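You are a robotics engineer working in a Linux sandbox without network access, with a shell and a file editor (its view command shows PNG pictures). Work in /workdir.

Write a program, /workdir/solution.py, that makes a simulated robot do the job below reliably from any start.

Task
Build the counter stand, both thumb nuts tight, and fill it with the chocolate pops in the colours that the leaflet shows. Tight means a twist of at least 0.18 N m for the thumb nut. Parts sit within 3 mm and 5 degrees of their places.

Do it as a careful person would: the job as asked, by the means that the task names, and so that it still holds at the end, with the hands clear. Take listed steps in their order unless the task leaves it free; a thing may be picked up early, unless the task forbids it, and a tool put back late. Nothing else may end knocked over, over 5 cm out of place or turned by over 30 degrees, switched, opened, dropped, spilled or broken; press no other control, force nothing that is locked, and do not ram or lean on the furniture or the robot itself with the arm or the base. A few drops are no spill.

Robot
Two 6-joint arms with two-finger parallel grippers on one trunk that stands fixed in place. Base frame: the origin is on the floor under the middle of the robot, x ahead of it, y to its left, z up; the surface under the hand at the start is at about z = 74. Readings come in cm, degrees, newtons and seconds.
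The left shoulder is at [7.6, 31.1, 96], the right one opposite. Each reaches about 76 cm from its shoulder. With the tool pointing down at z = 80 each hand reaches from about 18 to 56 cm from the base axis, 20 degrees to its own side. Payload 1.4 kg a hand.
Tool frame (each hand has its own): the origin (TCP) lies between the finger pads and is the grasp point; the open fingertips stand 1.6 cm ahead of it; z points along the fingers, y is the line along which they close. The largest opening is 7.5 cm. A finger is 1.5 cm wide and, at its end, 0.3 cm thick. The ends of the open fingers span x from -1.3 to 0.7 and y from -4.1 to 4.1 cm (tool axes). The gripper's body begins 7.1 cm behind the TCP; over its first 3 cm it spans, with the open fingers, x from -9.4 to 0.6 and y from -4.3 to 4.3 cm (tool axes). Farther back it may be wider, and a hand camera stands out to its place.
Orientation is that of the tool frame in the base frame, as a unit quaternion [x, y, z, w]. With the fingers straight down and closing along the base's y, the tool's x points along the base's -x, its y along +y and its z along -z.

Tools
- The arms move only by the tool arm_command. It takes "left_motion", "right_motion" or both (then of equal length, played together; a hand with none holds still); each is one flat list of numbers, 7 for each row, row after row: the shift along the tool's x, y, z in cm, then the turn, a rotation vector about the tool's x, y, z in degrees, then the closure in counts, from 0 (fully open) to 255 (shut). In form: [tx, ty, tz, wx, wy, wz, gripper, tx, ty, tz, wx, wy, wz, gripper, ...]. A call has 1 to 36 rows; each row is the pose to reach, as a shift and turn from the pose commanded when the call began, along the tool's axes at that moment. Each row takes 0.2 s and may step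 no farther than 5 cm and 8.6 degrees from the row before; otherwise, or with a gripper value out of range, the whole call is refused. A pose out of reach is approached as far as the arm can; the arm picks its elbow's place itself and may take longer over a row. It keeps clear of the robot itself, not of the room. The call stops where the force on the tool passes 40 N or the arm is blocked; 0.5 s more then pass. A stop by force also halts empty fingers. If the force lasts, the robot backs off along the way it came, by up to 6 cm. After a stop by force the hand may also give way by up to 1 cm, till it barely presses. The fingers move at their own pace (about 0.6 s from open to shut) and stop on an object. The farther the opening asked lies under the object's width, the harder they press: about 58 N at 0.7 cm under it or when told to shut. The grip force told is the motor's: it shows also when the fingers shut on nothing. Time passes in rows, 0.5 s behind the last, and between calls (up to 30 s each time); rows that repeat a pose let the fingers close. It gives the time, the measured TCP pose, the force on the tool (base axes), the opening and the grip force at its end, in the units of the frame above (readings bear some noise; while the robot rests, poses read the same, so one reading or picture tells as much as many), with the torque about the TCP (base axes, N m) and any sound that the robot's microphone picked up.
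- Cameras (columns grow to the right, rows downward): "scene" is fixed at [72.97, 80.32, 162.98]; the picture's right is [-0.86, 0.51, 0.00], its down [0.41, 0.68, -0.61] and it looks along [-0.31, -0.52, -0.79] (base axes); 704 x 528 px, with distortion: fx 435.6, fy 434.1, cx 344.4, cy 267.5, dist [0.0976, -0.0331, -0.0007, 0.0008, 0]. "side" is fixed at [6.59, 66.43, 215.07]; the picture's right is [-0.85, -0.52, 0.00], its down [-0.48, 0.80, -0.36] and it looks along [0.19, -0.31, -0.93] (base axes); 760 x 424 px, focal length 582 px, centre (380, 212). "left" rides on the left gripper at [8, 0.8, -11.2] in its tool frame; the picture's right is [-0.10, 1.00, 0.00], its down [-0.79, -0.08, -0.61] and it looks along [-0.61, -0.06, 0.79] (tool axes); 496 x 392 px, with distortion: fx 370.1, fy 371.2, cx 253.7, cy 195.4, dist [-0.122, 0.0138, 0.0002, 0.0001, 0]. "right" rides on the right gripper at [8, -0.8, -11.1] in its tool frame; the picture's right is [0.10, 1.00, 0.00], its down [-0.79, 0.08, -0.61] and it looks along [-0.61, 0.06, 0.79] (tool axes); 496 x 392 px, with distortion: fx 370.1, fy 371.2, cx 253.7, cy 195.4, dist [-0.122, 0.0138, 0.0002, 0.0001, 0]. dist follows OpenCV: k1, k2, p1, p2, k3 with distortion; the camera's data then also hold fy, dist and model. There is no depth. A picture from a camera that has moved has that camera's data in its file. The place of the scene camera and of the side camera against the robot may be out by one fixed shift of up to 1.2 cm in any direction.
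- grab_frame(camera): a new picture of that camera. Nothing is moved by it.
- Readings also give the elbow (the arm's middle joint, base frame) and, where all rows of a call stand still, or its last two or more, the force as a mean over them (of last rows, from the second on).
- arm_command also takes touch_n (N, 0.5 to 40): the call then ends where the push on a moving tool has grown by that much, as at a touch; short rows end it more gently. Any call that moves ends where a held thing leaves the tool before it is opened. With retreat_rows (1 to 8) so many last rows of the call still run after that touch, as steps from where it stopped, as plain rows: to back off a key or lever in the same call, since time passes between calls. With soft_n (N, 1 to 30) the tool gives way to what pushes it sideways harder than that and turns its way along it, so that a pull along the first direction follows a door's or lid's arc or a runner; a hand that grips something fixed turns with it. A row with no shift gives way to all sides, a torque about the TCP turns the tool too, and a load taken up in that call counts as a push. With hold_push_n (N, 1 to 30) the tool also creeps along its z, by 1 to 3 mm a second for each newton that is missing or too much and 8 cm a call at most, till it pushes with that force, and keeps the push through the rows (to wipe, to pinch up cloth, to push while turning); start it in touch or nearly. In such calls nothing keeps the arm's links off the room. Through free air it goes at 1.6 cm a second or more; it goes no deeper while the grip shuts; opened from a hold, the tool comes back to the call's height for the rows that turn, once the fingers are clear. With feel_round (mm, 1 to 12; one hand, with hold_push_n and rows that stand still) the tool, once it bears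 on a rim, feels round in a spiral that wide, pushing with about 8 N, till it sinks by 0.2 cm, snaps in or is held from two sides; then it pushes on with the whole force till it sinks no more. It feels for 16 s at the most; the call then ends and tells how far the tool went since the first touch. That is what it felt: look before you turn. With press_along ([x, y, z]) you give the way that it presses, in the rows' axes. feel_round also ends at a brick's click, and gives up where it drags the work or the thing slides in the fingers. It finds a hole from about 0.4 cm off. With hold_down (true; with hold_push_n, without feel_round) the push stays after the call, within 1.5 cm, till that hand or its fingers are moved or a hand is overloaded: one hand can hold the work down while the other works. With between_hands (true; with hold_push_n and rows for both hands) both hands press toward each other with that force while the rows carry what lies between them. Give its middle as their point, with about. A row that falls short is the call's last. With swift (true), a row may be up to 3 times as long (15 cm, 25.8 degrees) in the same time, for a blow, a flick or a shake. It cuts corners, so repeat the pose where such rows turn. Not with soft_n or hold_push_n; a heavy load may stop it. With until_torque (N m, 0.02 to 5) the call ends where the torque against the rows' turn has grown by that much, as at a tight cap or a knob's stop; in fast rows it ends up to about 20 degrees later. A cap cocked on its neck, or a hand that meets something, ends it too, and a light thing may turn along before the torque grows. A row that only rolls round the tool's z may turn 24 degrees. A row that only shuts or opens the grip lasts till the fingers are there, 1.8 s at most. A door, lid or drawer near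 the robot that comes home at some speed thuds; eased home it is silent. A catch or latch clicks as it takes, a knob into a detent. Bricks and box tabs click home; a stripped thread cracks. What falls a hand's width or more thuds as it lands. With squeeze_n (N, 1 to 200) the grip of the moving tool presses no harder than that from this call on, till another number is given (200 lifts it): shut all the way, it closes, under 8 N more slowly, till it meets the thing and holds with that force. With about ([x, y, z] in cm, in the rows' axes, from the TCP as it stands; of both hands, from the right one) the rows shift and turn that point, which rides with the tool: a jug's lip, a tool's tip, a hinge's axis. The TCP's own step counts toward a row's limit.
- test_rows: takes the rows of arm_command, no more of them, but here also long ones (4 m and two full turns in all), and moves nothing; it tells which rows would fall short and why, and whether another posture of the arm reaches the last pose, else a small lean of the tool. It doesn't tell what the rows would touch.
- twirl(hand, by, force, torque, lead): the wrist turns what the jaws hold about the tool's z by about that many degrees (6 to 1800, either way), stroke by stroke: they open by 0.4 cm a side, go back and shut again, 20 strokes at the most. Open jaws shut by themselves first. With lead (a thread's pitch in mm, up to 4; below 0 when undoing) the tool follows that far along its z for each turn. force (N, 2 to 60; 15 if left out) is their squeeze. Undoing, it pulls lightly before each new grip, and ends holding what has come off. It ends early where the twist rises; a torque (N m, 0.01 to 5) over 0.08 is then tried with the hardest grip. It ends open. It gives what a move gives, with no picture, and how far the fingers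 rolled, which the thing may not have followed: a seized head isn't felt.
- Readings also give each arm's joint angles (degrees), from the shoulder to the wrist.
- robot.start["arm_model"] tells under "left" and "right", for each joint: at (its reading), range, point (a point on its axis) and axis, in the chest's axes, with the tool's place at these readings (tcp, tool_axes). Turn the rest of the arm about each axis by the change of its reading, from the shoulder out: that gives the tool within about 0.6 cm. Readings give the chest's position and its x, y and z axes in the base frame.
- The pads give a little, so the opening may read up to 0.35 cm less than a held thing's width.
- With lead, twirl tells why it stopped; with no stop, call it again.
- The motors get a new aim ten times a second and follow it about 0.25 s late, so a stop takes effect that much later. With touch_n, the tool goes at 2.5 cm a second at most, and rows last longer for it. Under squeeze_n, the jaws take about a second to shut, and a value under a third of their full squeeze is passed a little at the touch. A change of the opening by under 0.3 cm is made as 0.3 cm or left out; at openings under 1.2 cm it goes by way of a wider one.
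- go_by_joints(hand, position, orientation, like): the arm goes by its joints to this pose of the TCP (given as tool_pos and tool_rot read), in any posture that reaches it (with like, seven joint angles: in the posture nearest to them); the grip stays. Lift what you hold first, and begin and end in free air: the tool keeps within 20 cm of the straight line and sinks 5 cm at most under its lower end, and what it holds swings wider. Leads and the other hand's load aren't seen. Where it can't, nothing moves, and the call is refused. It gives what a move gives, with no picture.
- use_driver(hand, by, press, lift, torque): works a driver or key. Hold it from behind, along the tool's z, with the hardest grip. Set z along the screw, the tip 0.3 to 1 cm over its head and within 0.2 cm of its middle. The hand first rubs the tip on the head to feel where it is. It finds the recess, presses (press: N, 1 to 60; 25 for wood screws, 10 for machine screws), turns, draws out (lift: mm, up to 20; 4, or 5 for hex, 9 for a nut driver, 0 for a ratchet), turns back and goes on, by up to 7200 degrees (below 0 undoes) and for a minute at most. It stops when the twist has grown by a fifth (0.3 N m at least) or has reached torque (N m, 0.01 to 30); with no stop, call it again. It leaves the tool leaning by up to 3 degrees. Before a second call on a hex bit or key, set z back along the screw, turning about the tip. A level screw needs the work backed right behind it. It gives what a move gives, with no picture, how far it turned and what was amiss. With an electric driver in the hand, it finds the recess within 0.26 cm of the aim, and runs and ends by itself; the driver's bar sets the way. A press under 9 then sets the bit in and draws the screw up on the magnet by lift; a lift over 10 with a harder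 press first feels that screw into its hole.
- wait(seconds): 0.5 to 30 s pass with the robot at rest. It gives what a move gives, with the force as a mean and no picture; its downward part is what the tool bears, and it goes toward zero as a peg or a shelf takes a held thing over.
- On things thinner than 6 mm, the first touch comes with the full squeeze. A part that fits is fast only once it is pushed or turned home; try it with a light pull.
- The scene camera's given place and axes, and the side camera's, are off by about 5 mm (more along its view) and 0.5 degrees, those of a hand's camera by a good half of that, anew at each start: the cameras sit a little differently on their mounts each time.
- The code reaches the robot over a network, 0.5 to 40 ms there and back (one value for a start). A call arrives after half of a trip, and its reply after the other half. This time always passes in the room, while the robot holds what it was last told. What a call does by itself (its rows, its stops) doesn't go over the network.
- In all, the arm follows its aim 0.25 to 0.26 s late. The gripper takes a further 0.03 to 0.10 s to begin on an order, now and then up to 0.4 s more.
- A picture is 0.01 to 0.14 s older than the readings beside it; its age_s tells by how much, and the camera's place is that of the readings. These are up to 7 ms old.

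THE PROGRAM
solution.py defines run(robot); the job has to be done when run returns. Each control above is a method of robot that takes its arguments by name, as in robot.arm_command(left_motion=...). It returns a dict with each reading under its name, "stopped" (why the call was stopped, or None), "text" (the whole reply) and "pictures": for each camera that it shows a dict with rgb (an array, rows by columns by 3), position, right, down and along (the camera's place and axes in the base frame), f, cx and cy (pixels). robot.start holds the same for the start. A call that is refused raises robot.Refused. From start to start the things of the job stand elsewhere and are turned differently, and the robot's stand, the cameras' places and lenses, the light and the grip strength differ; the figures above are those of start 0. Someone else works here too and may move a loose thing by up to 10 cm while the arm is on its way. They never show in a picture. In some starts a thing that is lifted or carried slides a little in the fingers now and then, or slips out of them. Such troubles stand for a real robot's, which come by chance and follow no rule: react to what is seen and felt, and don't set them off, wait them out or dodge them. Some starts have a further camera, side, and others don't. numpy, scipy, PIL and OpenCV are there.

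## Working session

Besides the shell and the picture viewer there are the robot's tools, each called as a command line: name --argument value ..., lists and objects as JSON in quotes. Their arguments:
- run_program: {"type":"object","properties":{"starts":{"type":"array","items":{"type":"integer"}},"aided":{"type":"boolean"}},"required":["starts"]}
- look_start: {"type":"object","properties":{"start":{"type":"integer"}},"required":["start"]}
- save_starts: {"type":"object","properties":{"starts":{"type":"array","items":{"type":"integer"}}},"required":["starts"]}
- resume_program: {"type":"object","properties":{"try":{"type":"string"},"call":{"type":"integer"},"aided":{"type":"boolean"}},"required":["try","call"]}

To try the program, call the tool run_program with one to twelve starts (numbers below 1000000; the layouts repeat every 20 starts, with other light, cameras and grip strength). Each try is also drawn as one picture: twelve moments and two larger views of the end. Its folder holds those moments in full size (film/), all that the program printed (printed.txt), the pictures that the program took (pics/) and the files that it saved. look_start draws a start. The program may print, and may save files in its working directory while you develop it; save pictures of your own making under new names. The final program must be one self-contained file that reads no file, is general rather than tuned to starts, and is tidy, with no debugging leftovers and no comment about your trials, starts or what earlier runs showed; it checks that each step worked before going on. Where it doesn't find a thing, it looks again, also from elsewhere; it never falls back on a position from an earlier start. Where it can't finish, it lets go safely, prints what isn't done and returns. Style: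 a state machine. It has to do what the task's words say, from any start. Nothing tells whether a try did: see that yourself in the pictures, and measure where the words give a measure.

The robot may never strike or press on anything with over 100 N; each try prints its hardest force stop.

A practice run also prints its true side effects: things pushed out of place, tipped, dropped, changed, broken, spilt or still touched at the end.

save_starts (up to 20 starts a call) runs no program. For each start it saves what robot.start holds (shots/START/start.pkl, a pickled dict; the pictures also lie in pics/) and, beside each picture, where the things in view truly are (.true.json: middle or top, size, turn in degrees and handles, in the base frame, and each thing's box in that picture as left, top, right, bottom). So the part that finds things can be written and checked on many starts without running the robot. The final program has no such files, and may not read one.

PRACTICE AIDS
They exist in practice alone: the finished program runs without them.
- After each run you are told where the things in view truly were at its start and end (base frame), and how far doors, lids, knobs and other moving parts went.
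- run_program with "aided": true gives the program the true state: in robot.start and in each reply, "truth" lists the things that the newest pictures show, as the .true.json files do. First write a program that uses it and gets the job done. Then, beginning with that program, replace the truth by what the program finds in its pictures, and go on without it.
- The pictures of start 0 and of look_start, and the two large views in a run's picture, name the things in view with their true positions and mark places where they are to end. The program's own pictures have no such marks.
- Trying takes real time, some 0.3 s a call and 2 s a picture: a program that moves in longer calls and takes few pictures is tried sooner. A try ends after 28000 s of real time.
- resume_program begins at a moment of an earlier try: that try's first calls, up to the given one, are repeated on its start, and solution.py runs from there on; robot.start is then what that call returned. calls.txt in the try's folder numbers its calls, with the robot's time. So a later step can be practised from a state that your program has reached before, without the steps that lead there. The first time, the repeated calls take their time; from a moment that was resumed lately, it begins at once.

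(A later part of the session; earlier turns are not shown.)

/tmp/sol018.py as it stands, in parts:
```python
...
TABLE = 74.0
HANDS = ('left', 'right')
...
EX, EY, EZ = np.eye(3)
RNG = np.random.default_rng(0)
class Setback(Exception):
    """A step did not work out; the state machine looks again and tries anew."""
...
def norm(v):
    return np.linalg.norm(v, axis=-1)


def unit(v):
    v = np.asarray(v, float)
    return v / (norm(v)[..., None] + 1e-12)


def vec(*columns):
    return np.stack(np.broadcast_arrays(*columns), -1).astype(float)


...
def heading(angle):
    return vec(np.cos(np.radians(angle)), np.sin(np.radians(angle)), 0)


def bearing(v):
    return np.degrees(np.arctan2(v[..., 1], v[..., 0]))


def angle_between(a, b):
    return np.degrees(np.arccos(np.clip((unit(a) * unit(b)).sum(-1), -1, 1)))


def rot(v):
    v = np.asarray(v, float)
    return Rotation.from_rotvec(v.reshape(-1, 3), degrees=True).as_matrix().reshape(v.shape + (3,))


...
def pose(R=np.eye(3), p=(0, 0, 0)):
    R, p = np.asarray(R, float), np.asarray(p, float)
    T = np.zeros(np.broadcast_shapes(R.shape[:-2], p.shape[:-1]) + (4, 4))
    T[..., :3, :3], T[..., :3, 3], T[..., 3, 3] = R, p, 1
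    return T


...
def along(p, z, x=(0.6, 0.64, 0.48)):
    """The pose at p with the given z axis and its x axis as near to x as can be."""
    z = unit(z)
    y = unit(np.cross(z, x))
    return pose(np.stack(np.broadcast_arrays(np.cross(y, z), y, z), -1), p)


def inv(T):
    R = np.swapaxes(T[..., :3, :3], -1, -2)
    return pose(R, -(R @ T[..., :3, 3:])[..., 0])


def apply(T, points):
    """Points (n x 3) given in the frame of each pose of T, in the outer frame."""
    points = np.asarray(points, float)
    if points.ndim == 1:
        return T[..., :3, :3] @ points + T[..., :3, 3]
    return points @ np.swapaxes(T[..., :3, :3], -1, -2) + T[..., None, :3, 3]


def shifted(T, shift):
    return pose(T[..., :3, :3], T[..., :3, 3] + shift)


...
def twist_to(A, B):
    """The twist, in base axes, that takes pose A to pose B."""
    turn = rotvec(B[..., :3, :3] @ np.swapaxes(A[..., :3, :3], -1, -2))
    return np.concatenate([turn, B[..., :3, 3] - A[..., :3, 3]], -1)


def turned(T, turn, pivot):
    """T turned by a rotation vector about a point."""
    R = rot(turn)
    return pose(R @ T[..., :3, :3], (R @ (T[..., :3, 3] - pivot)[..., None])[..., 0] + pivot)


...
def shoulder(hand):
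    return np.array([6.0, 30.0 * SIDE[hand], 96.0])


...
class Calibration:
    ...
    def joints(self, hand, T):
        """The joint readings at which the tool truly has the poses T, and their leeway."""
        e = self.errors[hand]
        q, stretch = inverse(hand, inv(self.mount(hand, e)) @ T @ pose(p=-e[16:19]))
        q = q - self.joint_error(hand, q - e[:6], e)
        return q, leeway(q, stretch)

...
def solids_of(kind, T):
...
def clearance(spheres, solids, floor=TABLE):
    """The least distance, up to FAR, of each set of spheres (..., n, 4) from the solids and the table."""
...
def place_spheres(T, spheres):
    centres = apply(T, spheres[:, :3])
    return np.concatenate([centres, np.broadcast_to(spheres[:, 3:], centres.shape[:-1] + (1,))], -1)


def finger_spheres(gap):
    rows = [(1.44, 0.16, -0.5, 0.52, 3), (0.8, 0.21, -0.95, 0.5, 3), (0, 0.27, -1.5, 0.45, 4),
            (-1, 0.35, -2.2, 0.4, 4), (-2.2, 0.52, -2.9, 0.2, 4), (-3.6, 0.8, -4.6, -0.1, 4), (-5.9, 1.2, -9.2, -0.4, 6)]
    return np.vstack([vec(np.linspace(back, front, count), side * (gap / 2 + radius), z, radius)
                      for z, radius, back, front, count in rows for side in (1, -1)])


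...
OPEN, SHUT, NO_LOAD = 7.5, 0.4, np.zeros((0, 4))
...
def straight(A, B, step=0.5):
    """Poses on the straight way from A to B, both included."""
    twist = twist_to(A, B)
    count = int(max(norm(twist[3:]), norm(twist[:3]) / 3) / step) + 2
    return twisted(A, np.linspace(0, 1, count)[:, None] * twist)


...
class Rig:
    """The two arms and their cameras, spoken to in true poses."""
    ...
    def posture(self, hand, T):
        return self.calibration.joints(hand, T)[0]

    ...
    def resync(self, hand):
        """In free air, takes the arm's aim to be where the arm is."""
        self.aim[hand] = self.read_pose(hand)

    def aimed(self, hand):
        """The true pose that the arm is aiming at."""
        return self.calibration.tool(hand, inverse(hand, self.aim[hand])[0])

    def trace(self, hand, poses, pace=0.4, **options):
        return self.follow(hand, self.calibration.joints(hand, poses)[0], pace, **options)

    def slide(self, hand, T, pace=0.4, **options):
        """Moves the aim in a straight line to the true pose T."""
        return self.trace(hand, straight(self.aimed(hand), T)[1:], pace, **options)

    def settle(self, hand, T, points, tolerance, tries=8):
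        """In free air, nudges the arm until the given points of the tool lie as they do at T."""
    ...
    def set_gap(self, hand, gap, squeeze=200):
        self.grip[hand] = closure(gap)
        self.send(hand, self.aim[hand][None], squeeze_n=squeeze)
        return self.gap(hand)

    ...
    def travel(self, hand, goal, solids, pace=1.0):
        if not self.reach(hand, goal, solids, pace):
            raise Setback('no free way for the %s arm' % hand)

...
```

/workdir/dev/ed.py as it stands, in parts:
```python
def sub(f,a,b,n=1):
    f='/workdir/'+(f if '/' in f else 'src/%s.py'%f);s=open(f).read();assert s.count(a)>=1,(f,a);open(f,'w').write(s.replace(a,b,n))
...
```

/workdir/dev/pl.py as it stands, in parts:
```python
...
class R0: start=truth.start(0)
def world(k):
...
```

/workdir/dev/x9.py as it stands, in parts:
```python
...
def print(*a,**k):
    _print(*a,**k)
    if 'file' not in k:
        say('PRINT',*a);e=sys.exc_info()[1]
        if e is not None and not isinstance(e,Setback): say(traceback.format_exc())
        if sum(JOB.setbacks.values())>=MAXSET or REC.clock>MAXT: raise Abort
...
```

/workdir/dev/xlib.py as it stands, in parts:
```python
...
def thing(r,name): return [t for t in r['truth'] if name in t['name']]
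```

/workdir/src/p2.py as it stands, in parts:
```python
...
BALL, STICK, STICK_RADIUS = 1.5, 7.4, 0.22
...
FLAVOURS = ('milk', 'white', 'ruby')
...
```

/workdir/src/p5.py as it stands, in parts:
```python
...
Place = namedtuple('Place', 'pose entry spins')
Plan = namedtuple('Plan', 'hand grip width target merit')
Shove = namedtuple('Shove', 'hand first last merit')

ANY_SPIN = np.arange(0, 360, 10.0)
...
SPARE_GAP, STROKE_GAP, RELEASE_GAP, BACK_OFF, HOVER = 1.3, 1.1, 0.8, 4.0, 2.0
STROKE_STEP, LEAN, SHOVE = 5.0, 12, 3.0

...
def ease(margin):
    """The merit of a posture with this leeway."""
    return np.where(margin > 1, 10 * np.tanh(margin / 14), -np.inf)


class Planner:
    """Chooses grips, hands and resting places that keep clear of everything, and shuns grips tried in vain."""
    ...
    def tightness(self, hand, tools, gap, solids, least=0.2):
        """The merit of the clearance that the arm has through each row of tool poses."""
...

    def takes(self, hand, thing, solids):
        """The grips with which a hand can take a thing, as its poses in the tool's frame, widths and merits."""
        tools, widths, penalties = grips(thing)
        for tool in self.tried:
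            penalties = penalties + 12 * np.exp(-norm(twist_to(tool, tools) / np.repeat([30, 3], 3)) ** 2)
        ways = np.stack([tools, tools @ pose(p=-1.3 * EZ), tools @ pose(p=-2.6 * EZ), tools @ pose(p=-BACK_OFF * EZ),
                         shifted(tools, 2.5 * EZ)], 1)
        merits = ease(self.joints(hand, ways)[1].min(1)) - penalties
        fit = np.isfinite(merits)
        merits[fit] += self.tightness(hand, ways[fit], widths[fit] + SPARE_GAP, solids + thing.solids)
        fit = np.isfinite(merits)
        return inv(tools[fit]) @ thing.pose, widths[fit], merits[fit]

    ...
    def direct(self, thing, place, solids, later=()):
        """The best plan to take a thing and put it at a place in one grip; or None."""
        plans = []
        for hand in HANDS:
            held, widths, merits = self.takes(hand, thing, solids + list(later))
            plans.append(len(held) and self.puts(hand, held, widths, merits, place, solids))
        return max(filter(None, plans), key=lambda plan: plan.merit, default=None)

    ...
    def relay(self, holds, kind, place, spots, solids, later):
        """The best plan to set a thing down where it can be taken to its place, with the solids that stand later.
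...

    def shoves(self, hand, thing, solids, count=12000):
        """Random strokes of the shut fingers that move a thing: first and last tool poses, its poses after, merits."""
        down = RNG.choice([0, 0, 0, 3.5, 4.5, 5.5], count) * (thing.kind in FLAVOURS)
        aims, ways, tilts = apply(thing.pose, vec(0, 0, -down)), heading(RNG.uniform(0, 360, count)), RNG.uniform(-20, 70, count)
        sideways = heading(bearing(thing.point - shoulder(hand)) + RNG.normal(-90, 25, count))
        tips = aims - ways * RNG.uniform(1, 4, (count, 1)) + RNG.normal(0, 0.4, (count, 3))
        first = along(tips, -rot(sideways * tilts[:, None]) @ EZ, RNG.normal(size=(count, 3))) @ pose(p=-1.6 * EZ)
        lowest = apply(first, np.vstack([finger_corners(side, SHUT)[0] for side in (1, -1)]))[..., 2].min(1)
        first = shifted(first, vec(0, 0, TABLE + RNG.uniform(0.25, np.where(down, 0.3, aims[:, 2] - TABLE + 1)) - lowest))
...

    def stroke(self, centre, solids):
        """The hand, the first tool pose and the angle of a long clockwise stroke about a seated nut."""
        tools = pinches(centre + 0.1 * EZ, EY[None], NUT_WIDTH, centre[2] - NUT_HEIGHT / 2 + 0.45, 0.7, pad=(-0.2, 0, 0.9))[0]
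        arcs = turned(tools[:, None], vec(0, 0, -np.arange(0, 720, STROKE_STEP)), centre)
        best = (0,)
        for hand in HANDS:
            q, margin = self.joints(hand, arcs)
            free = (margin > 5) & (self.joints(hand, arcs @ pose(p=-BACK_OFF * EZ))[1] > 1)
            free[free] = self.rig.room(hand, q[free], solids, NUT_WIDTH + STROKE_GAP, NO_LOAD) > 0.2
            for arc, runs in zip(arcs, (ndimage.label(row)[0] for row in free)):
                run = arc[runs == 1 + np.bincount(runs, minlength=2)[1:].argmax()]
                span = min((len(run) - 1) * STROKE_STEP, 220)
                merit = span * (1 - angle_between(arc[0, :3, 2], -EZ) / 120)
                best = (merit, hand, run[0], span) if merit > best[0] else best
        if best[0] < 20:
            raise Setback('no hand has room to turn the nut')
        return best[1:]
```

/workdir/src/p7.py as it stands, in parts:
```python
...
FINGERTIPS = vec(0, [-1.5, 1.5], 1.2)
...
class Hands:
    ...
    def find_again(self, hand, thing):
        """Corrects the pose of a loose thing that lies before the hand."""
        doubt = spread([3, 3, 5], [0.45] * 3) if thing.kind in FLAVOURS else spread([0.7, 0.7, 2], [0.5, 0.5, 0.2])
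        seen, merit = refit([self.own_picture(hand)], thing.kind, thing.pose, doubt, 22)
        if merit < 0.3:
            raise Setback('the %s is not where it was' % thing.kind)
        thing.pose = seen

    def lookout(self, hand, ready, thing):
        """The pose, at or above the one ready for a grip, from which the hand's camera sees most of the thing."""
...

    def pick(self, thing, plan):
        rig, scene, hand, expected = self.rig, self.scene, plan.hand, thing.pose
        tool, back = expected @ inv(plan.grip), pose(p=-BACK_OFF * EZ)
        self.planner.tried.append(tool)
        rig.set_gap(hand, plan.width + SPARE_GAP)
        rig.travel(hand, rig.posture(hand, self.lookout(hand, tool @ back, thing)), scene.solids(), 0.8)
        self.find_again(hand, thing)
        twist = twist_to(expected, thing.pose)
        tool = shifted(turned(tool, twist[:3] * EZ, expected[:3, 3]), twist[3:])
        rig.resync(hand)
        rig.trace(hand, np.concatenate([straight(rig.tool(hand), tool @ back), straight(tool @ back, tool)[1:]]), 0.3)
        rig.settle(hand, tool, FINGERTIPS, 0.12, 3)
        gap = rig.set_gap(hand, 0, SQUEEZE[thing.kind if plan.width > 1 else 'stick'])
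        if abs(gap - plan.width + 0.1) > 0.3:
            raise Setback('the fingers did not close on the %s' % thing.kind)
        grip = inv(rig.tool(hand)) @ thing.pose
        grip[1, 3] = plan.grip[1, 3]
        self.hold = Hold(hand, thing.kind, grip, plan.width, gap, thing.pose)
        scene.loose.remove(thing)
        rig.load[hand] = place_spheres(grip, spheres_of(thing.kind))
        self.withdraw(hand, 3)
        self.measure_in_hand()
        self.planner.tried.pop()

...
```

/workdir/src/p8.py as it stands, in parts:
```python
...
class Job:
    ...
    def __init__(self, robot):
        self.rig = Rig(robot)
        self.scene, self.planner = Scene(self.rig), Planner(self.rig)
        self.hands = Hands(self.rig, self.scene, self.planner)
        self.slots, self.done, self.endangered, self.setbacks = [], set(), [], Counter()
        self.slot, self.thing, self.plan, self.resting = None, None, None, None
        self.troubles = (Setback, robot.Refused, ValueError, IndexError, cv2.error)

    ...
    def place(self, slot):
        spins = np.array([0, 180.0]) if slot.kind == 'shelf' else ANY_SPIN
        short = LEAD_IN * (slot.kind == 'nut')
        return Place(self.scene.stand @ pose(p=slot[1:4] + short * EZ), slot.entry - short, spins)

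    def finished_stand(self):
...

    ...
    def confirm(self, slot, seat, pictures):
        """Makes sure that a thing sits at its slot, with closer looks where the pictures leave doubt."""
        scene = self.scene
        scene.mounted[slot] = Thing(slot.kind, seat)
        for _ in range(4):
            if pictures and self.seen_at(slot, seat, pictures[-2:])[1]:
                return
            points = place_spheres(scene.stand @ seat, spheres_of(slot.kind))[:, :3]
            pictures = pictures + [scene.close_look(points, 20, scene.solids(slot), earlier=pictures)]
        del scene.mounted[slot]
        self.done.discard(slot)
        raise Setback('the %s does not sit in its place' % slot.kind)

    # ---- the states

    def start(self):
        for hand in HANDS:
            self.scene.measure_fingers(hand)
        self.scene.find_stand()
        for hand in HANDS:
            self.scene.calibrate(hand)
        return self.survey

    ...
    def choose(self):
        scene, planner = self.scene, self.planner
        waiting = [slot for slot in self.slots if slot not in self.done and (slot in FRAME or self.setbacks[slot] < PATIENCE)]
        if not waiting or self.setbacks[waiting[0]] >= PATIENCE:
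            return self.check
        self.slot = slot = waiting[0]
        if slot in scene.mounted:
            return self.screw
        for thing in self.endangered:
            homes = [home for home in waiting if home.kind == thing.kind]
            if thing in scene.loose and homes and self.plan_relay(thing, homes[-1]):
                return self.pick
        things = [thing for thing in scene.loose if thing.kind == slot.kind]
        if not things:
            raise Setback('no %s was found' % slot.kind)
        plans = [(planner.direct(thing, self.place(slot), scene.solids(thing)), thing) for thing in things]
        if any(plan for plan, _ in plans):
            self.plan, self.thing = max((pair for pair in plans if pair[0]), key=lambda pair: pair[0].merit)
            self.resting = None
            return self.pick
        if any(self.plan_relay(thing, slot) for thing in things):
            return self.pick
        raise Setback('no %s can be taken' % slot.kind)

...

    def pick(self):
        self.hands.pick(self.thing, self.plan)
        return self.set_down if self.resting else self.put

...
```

```bash
cd /workdir/dev; cat ed.py; cat > tmp.py <<'E'
from ed import *
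sub('p5',"Shove = namedtuple('Shove', 'hand first last merit')","Drag = namedtuple('Drag', 'hand first shift')")
sub('p5',"STROKE_STEP, LEAN, SHOVE = 5.0, 12, 3.0","STROKE_STEP, LEAN, HANDY_REACH = 5.0, 12, 65")
sub('p5','''    def takes(self, hand, thing, solids):
        """The grips with which a hand can take a thing, as its poses in the tool's frame, widths and merits."""
''','''    def takes(self, hand, thing, solids, bold=False):
        """The grips with which a hand can take a thing, as its poses in the tool's frame, widths and merits.

        Bold grips may be poor ones, or graze what is next to the thing.
        """
''')
sub('p5','''        merits[fit] += self.tightness(hand, ways[fit], widths[fit] + SPARE_GAP, solids + thing.solids)
        fit = np.isfinite(merits)
''','''        merits[fit] += self.tightness(hand, ways[fit], widths[fit] + SPARE_GAP, solids + thing.solids, 0.2 - 0.6 * bold)
        fit = np.isfinite(merits) if bold else merits > -16
''')
s=open('../src/p5.py').read()
a=s.index('    def shoves(self');b=s.index('    def stroke(self')
s=s[:a]+'''    def drag(self, thing, solids, count=4000):
        """The best stroke of shut fingertips that draws a far thing in, or swings its stick inward; or None."""
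        hand = min(HANDS, key=lambda h: norm(shoulder(h) - thing.point))
        if norm((thing.point - shoulder(hand))[:2]) < HANDY_REACH:
            return None
        outward = bearing(thing.point - shoulder(hand))
        if thing.kind in FLAVOURS:
            stick, radius = bearing(-thing.pose[:3, 2]), RNG.uniform(4, 6, (count, 1))
            swing = np.clip((outward - stick) % 360 - 180, -75, 75)
            starts = radius * heading(stick - np.sign(swing) * RNG.uniform(12, 25, count))
            shifts, solids = radius * heading(stick + swing) - starts, solids + thing.solids[:1]
        else:
            starts, shifts = RNG.uniform(0.5, 3, (count, 1)) * heading(outward), np.tile(-6 * heading(outward), (count, 1))
        tilts = heading(RNG.normal(outward - 90, 15, count)) * RNG.uniform(35, 72, (count, 1))
        tools = along(thing.point + starts, -rot(tilts) @ EZ, RNG.normal(size=(count, 3))) @ pose(p=-1.6 * EZ)
        fit = self.joints(hand, tools)[1] > -5
        tools, shifts = shifted(tools[fit], vec(0, 0, [2])), shifts[fit]
        for _ in range(8):
            tools = shifted(tools, vec(0, 0, -clearance(place_spheres(tools, finger_spheres(SHUT)), thing.solids)))
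        ways = shifted(tools[:, None], shifts[:, None] * np.array([[0], [0], [0.5], [1], [1]]) + vec(0, 0, [3, 0.3, 0.3, 0.3, 3]))
        merits = ease(self.joints(hand, ways)[1].min(1)) - 12 * apply(tools, 1.6 * EZ)[:, 2]
        fit = np.isfinite(merits)
        merits[fit] += self.tightness(hand, ways[fit], SHUT, solids)
        return Drag(hand, tools[merits.argmax()], shifts[merits.argmax()]) if np.isfinite(merits).any() else None

'''+s[b:]
open('../src/p5.py','w').write(s)

sub('p7','''    def pick(self, thing, plan):
        rig, scene, hand, expected = self.rig, self.scene, plan.hand, thing.pose
        tool, back = expected @ inv(plan.grip), pose(p=-BACK_OFF * EZ)
        self.planner.tried.append(tool)
        rig.set_gap(hand, plan.width + SPARE_GAP)
        rig.travel(hand, rig.posture(hand, self.lookout(hand, tool @ back, thing)), scene.solids(), 0.8)
        self.find_again(hand, thing)
        twist = twist_to(expected, thing.pose)
        tool = shifted(turned(tool, twist[:3] * EZ, expected[:3, 3]), twist[3:])
        rig.resync(hand)
        rig.trace(hand, np.concatenate([straight(rig.tool(hand), tool @ back), straight(tool @ back, tool)[1:]]), 0.3)
        rig.settle(hand, tool, FINGERTIPS, 0.12, 3)
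''','''    def approach(self, hand, thing, tool, back):
        """Goes to a tool pose by way of one behind it, both corrected by a look at the thing. Gives the pose."""
        rig, expected = self.rig, thing.pose
        rig.travel(hand, rig.posture(hand, self.lookout(hand, tool @ back, thing)), self.scene.solids(), 0.8)
        self.find_again(hand, thing)
        twist = twist_to(expected, thing.pose)
        tool = shifted(turned(tool, twist[:3] * EZ, expected[:3, 3]), twist[3:])
        rig.resync(hand)
        rig.trace(hand, np.concatenate([straight(rig.tool(hand), tool @ back), straight(tool @ back, tool)[1:]]), 0.3)
        rig.settle(hand, tool, FINGERTIPS, 0.12, 3)
        return tool

    def drag(self, thing, stroke):
        """Lays the shut fingertips behind a thing and draws them along."""
        rig, hand = self.rig, stroke.hand
        rig.set_gap(hand, SHUT)
        tool = self.approach(hand, thing, shifted(stroke.first, EZ), pose(p=2 * stroke.first[2, :3]))
        for _ in range(4):
            rig.slide(hand, shifted(rig.aimed(hand), (tool - rig.tool(hand))[:3, 3] - 1.1 * EZ), 0.2)
        rig.slide(hand, shifted(rig.aimed(hand), stroke.shift + 0.7 * unit(stroke.shift)), 0.12)
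        rig.slide(hand, shifted(rig.tool(hand), 4 * EZ), 0.3)

    def pick(self, thing, plan):
        rig, scene, hand, tool = self.rig, self.scene, plan.hand, thing.pose @ inv(plan.grip)
        self.planner.tried.append(tool)
        rig.set_gap(hand, plan.width + SPARE_GAP)
        self.approach(hand, thing, tool, pose(p=-BACK_OFF * EZ))
''')

sub('p8','''            if thing in scene.loose and homes and self.plan_relay(thing, homes[-1]):
                return self.pick
''','''            state = thing in scene.loose and homes and (self.plan_relay([thing], homes[-1]) or self.plan_drag([thing]))
            if state:
                return state
''')
s=open('../src/p8.py').read()
a=s.index("        plans = [(planner.direct(");b=s.index('    def pick(self)')
s=s[:a]+'''        state = (self.plan_direct(things, slot) or self.plan_relay(things, slot) or self.plan_drag(things)
                 or self.plan_relay(things, slot, bold=True))
        if not state:
            raise Setback('no %s can be taken' % slot.kind)
        return state

    def drag(self):
        self.drags[self.thing.kind] += 1
        self.hands.drag(self.thing, self.plan)
        self.scene.pictures = []
        return self.survey

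'''+s[b:]
s=s.replace('''    # ---- the states
''','''    # ---- ways to get at one of some things; each gives the state that sets about it, or None

    def plan_direct(self, things, slot):
        plans = [(self.planner.direct(thing, self.place(slot), self.scene.solids(thing)), thing) for thing in things]
        self.plan, self.thing = max(plans, key=lambda pair: pair[0].merit if pair[0] else -np.inf)
        self.resting = None
        return self.plan and self.pick

    def plan_relay(self, things, slot, bold=False):
        planner, scene = self.planner, self.scene
        for self.thing in things:
            solids = scene.solids(self.thing)
            holds = {hand: planner.takes(hand, self.thing, solids, bold) for hand in HANDS}
            self.plan = planner.relay(holds, slot.kind, self.place(slot), scene.spots, solids, self.finished_stand())
            if self.plan:
                self.resting = Place(self.plan.target, 0.5, ANY_SPIN)
                return self.pick
        return None

    def plan_drag(self, things):
        for self.thing in things:
            self.plan = self.drags[self.thing.kind] < 4 and self.planner.drag(self.thing, self.scene.solids(self.thing))
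            if self.plan:
                return self.drag
        return None

    # ---- the states
''')
s=s.replace("self.slots, self.done, self.endangered, self.setbacks = [], set(), [], Counter()","self.slots, self.done, self.endangered, self.setbacks, self.drags = [], set(), [], Counter(), Counter()")
s=s.replace("        scene, planner = self.scene, self.planner\n        waiting","        scene = self.scene\n        waiting")
open('../src/p8.py','w').write(s)
E
python tmp.py
cat > sh.py <<'E'
from pl import *
C=[(6,72.9,51.4),(8,74.4,54.2),(9,73.1,51.9),(11,67.4,59.4),(14,78.5,46.9),(19,64,39.2)]
pl=Planner(Rig(R0))
for k,x,y in C:
    t0=time.time();S,things=world(k);t=min(things,key=lambda t:norm(t.point-[x,y,75.4]))
    W=solids_of('base',S)+[s for u in things if u is not t for s in u.solids]
    print(k,t.kind,'takes',[(len(m),m.max(initial=-99).round(0)) for m in (pl.takes('left',t,W,b)[2] for b in (0,1))],end=' ')
    s=pl.drag(t,W)
    if not s: print(None);continue
    tip=lambda T:apply(T,1.6*EZ);rad=bearing(t.point-shoulder(s.hand));R=rot(-rad*EZ)
    print('stick',(R@apply(t.pose,-STICK*EZ)-R@t.point)[:2].round(1),'from',(R@(tip(s.first)-t.point*[1,1,0]-TABLE*EZ)).round(1),'by',(R@s.shift)[:2].round(1),'tilt %.0f lean %.0f'%(angle_between(s.first[:3,2],-EZ),90-angle_between(s.first[:3,1],EZ)),'margin %.0f'%pl.joints(s.hand,s.first)[1],'%.1fs'%(time.time()-t0))
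E
python sh.py; cat dbg.py; cat x9.py
```

```text
def sub(f,a,b,n=1):
    f='/workdir/'+(f if '/' in f else 'src/%s.py'%f);s=open(f).read();assert s.count(a)>=1,(f,a);open(f,'w').write(s.replace(a,b,n))
def cut(f,a,b,new):
    """replace from a up to (not including) b"""
    f='/workdir/'+(f if '/' in f else 'src/%s.py'%f);s=open(f).read();i=s.index(a);j=s.index(b,i+1) if b else len(s);open(f,'w').write(s[:i]+new+s[j:])
6 milk takes [(5, np.float64(2.0)), (8, np.float64(2.0))] stick [1.1 7.2] from [2.2 5.5 0.6] by [-7.6 -3.1] tilt 55 lean 51 margin 13 0.8s
8 nut takes [(0, np.float64(-99.0)), (0, np.float64(-99.0))] stick [0. 0.] from [1. 0. 2.] by [-6. -0.] tilt 56 lean -56 margin 15 0.4s
9 milk takes [(0, np.float64(-99.0)), (3, np.float64(-5.0))] stick [-0.6 -7.3] from [ 0.5 -4.2  0.9] by [-4.7  3.5] tilt 50 lean -47 margin 15 0.6s
11 milk takes [(17, np.float64(3.0)), (23, np.float64(3.0))] stick [ 0.7 -7.3] from [ 2.2 -5.2  0.4] by [-7.5  3.2] tilt 54 lean -53 margin 28 0.9s
14 milk takes [(0, np.float64(-99.0)), (0, np.float64(-99.0))] stick [-4.6  5.7] from [-2.   4.9  0.7] by [-3.3 -4.9] tilt 49 lean 49 margin 8 0.6s
19 white takes [(0, np.float64(-99.0)), (5, np.float64(-4.0))] None

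# ---- development harness
import pickle,time,traceback
np.set_printoptions(precision=2,suppress=True,linewidth=220)
cv2.setNumThreads(1)
class Abort(BaseException): pass
MAXCALLS=2200
class Recorder:
    def __init__(s,robot):
        s._r=robot;s.start=robot.start;s.Refused=robot.Refused;s.log=[('start',{},robot.start)];s.n=0;s.truth={};s.clock=robot.start.get('clock',0);s.take(robot.start)
    def take(s,r):
        s.clock=r.get('clock',s.clock)
        if r.get('truth'): s.last_truth=r['truth']
    def __getattr__(s,name):
        f=getattr(s._r,name)
        def call(**k):
            if s.n>MAXCALLS or s.n>getattr(s,'mark',0)+330: raise Abort
            r=f(**k);s.n+=1;s.take(r);d=dict(r)
            if d.get('pictures'): d['pictures']={c:{**p,'rgb':cv2.imencode('.png',p['rgb'])[1]} for c,p in d['pictures'].items()}
            s.log.append((name,k,d))
            if r.get('stopped'): say('STOP',r['stopped'])
            if any(w in r.get('text','').lower() for w in('sound','hear','thud','click','crack')): say('TEXT',[l for l in r['text'].splitlines() if any(w in l.lower() for w in('sound','hear','thud','click','crack'))])
            return r
        return call
REC=None
def say(*a):
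    with open('dbg.txt','a') as f: print('[%d %.0fs]'%(REC.n,REC.clock),*[('%.2f'%x if isinstance(x,float) else x) for x in a],file=f)
def overlay(p,items,name,centre=None,Z=2):
    im=cv2.cvtColor(np.clip((p.rgb/255.)**.8*255,0,255).astype(np.uint8),cv2.COLOR_RGB2BGR);im=cv2.resize(im,None,fx=Z,fy=Z,interpolation=cv2.INTER_CUBIC)
    for shape,T,col in items:
        for piece in shape:
            P,N=outline(piece,T,p.eye)
            for u in p.project(P[p.sees(P)]): cv2.circle(im,tuple(int(v) for v in((u+.5)*Z-.5)*16),18,col,-1,cv2.LINE_AA,4)
    cv2.imwrite('d%04d_%s.jpg'%(REC.n,name),im,[1,92])
def harness(robot,body):
    global REC
    REC=Recorder(robot);t=time.process_time()
    try: body(REC)
    except Abort: say('ABORT')
    except Exception: say(traceback.format_exc());print(traceback.format_exc()[-700:])
    finally:
        say('END cpu',time.process_time()-t);pickle.dump(CASES,open('cases.pkl','wb'));pickle.dump(REC.log,open('log.pkl','wb'))
import io
class _P(pickle.Pickler):
    def persistent_id(s,o):
        if isinstance(o,type) and o.__name__ in globals() and globals()[o.__name__] is o and o.__name__ not in('Rotation',): return o.__name__
        if o is Calibration.Sight: return 'Sight'
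        if isinstance(o,Recorder): return 'REC'
        if isinstance(o,Picture): return 'PIC'
class _U(pickle.Unpickler):
    def persistent_load(s,n): return REC if n=='REC' else None if n=='PIC' else Calibration.Sight if n=='Sight' else globals()[n]
def snap(o,rig):
    r=rig.reply;rig.reply={k:v for k,v in r.items() if k!='pictures'};_P(open('s%04d.pkl'%REC.n,'wb')).dump(o);rig.reply=r
def unsnap(run,n):
    REC.n=n;return _U(open('/workdir/runs/%s/s%04d.pkl'%(run,n),'rb')).load()
def tell(name,near=None,stand=None):
    """true centre of a thing in the true stand frame"""
    T=[t for r in REC.log[-3:] for t in r[2].get('truth') or []][::-1];b=[t for t in T if t['name']=='stand base']
    if not b: return None
    S=flat(*b[0]['centre'][:2],b[0]['yaw']+90);C=[(apply(inv(S),np.array(t['centre'],float)),t['tilt'],t['yaw']) for t in T if name in t['name']]
    return min(C,key=lambda c:norm(c[0]-near)) if C else None
def wrap(cls,name,after=None,before=None):
    f=getattr(cls,name) if cls else globals()[name]
    def g(*a,**k):
        m=before and before(*a,**k);r=f(*a,**k);after and after(r,m,*a,**k);return r
    setattr(cls,name,g) if cls else globals().__setitem__(name,g)
wrap(None,'fit_camera',lambda r,C,p,shape,T,reach:say(' cam',p.hand,'reach %d'%reach,r[2].sum(),len(r[2]),twist_to(C,p.camera)),lambda p,*a:p.camera)
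def _refit(r,m,P,kind,T,*a):
    say(' refit',kind,twist_to(T,r[0]),float(r[1]))
    for p in P: overlay(p,[(SHAPES[kind],r[0],(0,0,255))]+([(BASE_SHAPE,p.camera@inv(p.on_stand),(255,255,0))] if p.on_stand is not None else []),p.hand)
wrap(None,'refit',_refit)
def _slide(r,m,g,h,T,*a,**k): say('  slide',h,'aim-now',twist_to(g.tool(h),g.aimed(h)),'at',g.tool(h)[:3,3],'F',np.array(g.reply[h+'_wrist_force']).round(0))
wrap(Rig,'slide',_slide)
wrap(Rig,'set_gap',lambda r,m,g,h,*a,**k:say('  gap',h,a,r,g.reply[h+'_gripper_force']))
CASES=[]
def _numbered(r,m,g,h): r.n=len(REC.log)-1
wrap(Rig,'picture',_numbered)
def _case(r,m,P,kind,T,doubt,reach):
    f=sys._getframe(1);names=[]
    while f and len(names)<12: names.append(f.f_code.co_name);f=f.f_back
    names=[n for n in names if n!='g']
    CASES.append(dict(n=len(REC.log)-1,who=names[:3],kind=kind,T=T,doubt=doubt,reach=reach,result=r,stand=JOB.scene.stand,tool={h:JOB.rig.tool(h) for h in HANDS},solids=[tuple(s) for s in JOB.scene.solids()],
        pics=[dict(n=p.n,hand=p.hand,q=p.q,gap=p.gap,camera=p.camera,doubt=p.doubt,blockers=p.blockers,on_stand=p.on_stand,tones=list(p.lens.table_tones)) for p in P]))
    if len(CASES)%10==0: pickle.dump(CASES,open('cases.pkl','wb'))
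import sys
wrap(None,'refit',_case)
wrap(Job,'run',None,lambda j,s:globals().__setitem__('JOB',j))
def _state(name):
    def before(j):
        REC.mark=REC.n
        say('STATE',name,j.slot and (j.slot.kind,j.slot.x,float(j.slot.y)));snap(j,j.rig)
        if name=='pick': say('PLAN',j.thing.kind,j.thing.point,j.plan.hand,float(j.plan.merit),'relay' if j.resting else '','w',j.plan.width,'tilt %.0f'%angle_between((j.thing.pose@inv(j.plan.grip))[:3,2],-EZ),'%.0f'%angle_between((j.plan.target@inv(j.plan.grip))[:3,2],-EZ))
    def after(r,m,j):
        if name=='survey': say('STOCK',[(t.kind,t.point.round(1).tolist(),round(float(t.merit),2)) for t in j.scene.loose],len(j.scene.spots),[t.kind for t in j.endangered],''.join(s.kind[0] for s in j.slots))
    wrap(Job,name,after,before);getattr(Job,name).__name__=name
for _n in 'survey pick set_down put put_aside screw recover check finish'.split(): _state(_n)
wrap(Job,'seen_at',lambda r,m,j,slot,seat,P:say('SEEN',slot.kind,r[0].point-seat[:3,3],'tilt %.1f'%angle_between(r[0].pose[:3,2],EZ),float(r[0].merit),bool(r[1]),'TRUE',tell(slot.kind,r[0].point-2.95*EZ*(slot.kind in FLAVOURS))))
def _true(H):
    T=inv(H.scene.stand)@H.rig.tool(H.hold.hand)@H.hold.grip;c=apply(T,-2.95*EZ*(H.hold.kind in FLAVOURS));return c,'%.1f'%angle_between(T[:3,2],EZ),'TRUE',tell(H.hold.kind,c)
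wrap(Hands,'measure',lambda r,m,H,P:say(' MEAS',*_true(H)))
wrap(Hands,'lower',lambda r,m,H,goal,mouth,*a:say('LOWER',H.hold.kind,float(r),'mouth',float(mouth),twist_to(H.rig.tool(H.hold.hand),goal),*_true(H)))
wrap(Hands,'in_socket',lambda r,m,H,s:say('INSOCK',bool(r)))
wrap(Hands,'rub',lambda r,m,H,g:say('RUB',r,*_true(H)))
wrap(Hands,'nut_height',lambda r,m,H,h,slot:say(' NUT',float(r),tell('nut',np.array(slot[1:4]))))
wrap(Hands,'wind',lambda r,m,H,h,first,c,span,p,i:say(' WIND',r,h,span,'tilt %.0f'%angle_between(first[:3,2],-EZ)))
wrap(Rig,'trace',lambda r,m,g,h,P,*a,**k:'until_torque' in k and say('  turn',twist_to(g.tool(h),P[-1]),'F',np.array(g.reply[h+'_wrist_force']).round(0),'Mz',g.twist(h),'gap',g.gap(h),g.reply[h+'_gripper_force']))
_print=print
def print(*a,**k):
    _print(*a,**k)
    if 'file' not in k:
        say('PRINT',*a);e=sys.exc_info()[1]
        if e is not None and not isinstance(e,Setback): say(traceback.format_exc())
        if sum(JOB.setbacks.values())>=MAXSET or REC.clock>MAXT: raise Abort
MAXSET=3;MAXT=3500
RESUME=None
MODE='all'
def body(robot):
    if RESUME: j=unsnap(*RESUME[:2]);j.rig.reply=robot.start;j.run(getattr(j,RESUME[2]))
    else:
        j=Job(robot)
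        if MODE=='pops':
            f=Job.survey
            def survey(j):
                r=f(j);j.slots=[s for s in j.slots if s.x<0];return r
            Job.survey=survey
        j.run(j.start)
def run(robot): harness(robot,body)
```

```bash
cd /workdir; ls runs | tail -20; grep -H "END cpu" runs/01[5-9]*/dbg.txt; for d in runs/01[6-9]*; do echo $d $(stat -c %y $d/dbg.txt | cut -c12-19) $(ls -tr $d | head -1) $(stat -c %y $d/$(ls -tr $d | head -1)| cut -c12-19); done; df -h /workdir | tail -1; free -g | head -2; nproc
```

```text
012_start101
012_start102
012_start103
013_start100
013_start101
013_start102
013_start103
014_start101
015_start101
016_start101
017_start101
018_start121
018_start122
018_start123
018_start124
018_start125
018_start127
019_start101
019_start123
019_start124
runs/015_start101/dbg.txt:[350 583s] END cpu 0.37
runs/016_start101/dbg.txt:[536 904s] END cpu 44.22
runs/017_start101/dbg.txt:[833 1189s] END cpu 46.05
runs/018_start121/dbg.txt:[1248 2043s] END cpu 433.75
runs/018_start122/dbg.txt:[877 1314s] END cpu 237.57
runs/018_start123/dbg.txt:[1487 2601s] END cpu 699.79
runs/018_start124/dbg.txt:[1055 1761s] END cpu 347.84
runs/018_start125/dbg.txt:[105 198s] END cpu 48.84
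runs/018_start127/dbg.txt:[985 1540s] END cpu 255.94
runs/019_start101/dbg.txt:[1827 1953s] END cpu 37.30
runs/019_start123/dbg.txt:[1649 2008s] END cpu 97.62
runs/019_start124/dbg.txt:[88 140s] END cpu 19.15
runs/016_start101 02:07:00 film.png 00:00:00
runs/017_start101 02:28:48 film.png 00:00:00
runs/018_start121 03:20:25 film.png 00:00:00
runs/018_start122 03:05:18 film.png 00:00:00
runs/018_start123 03:33:34 film.png 00:00:00
runs/018_start124 03:15:22 film.png 00:00:00
runs/018_start125 02:40:35 film.png 00:00:00
runs/018_start127 03:09:03 film.png 00:00:00
runs/019_start101 05:01:09 film.png 00:00:00
runs/019_start123 04:58:04 film.png 00:00:00
runs/019_start124 04:02:15 film.png 00:00:00
/dev/vda        252G  4.3G   77G   6% /
               total        used        free      shared  buff/cache   available
Mem:               3           0           3           0           0           3
2
```

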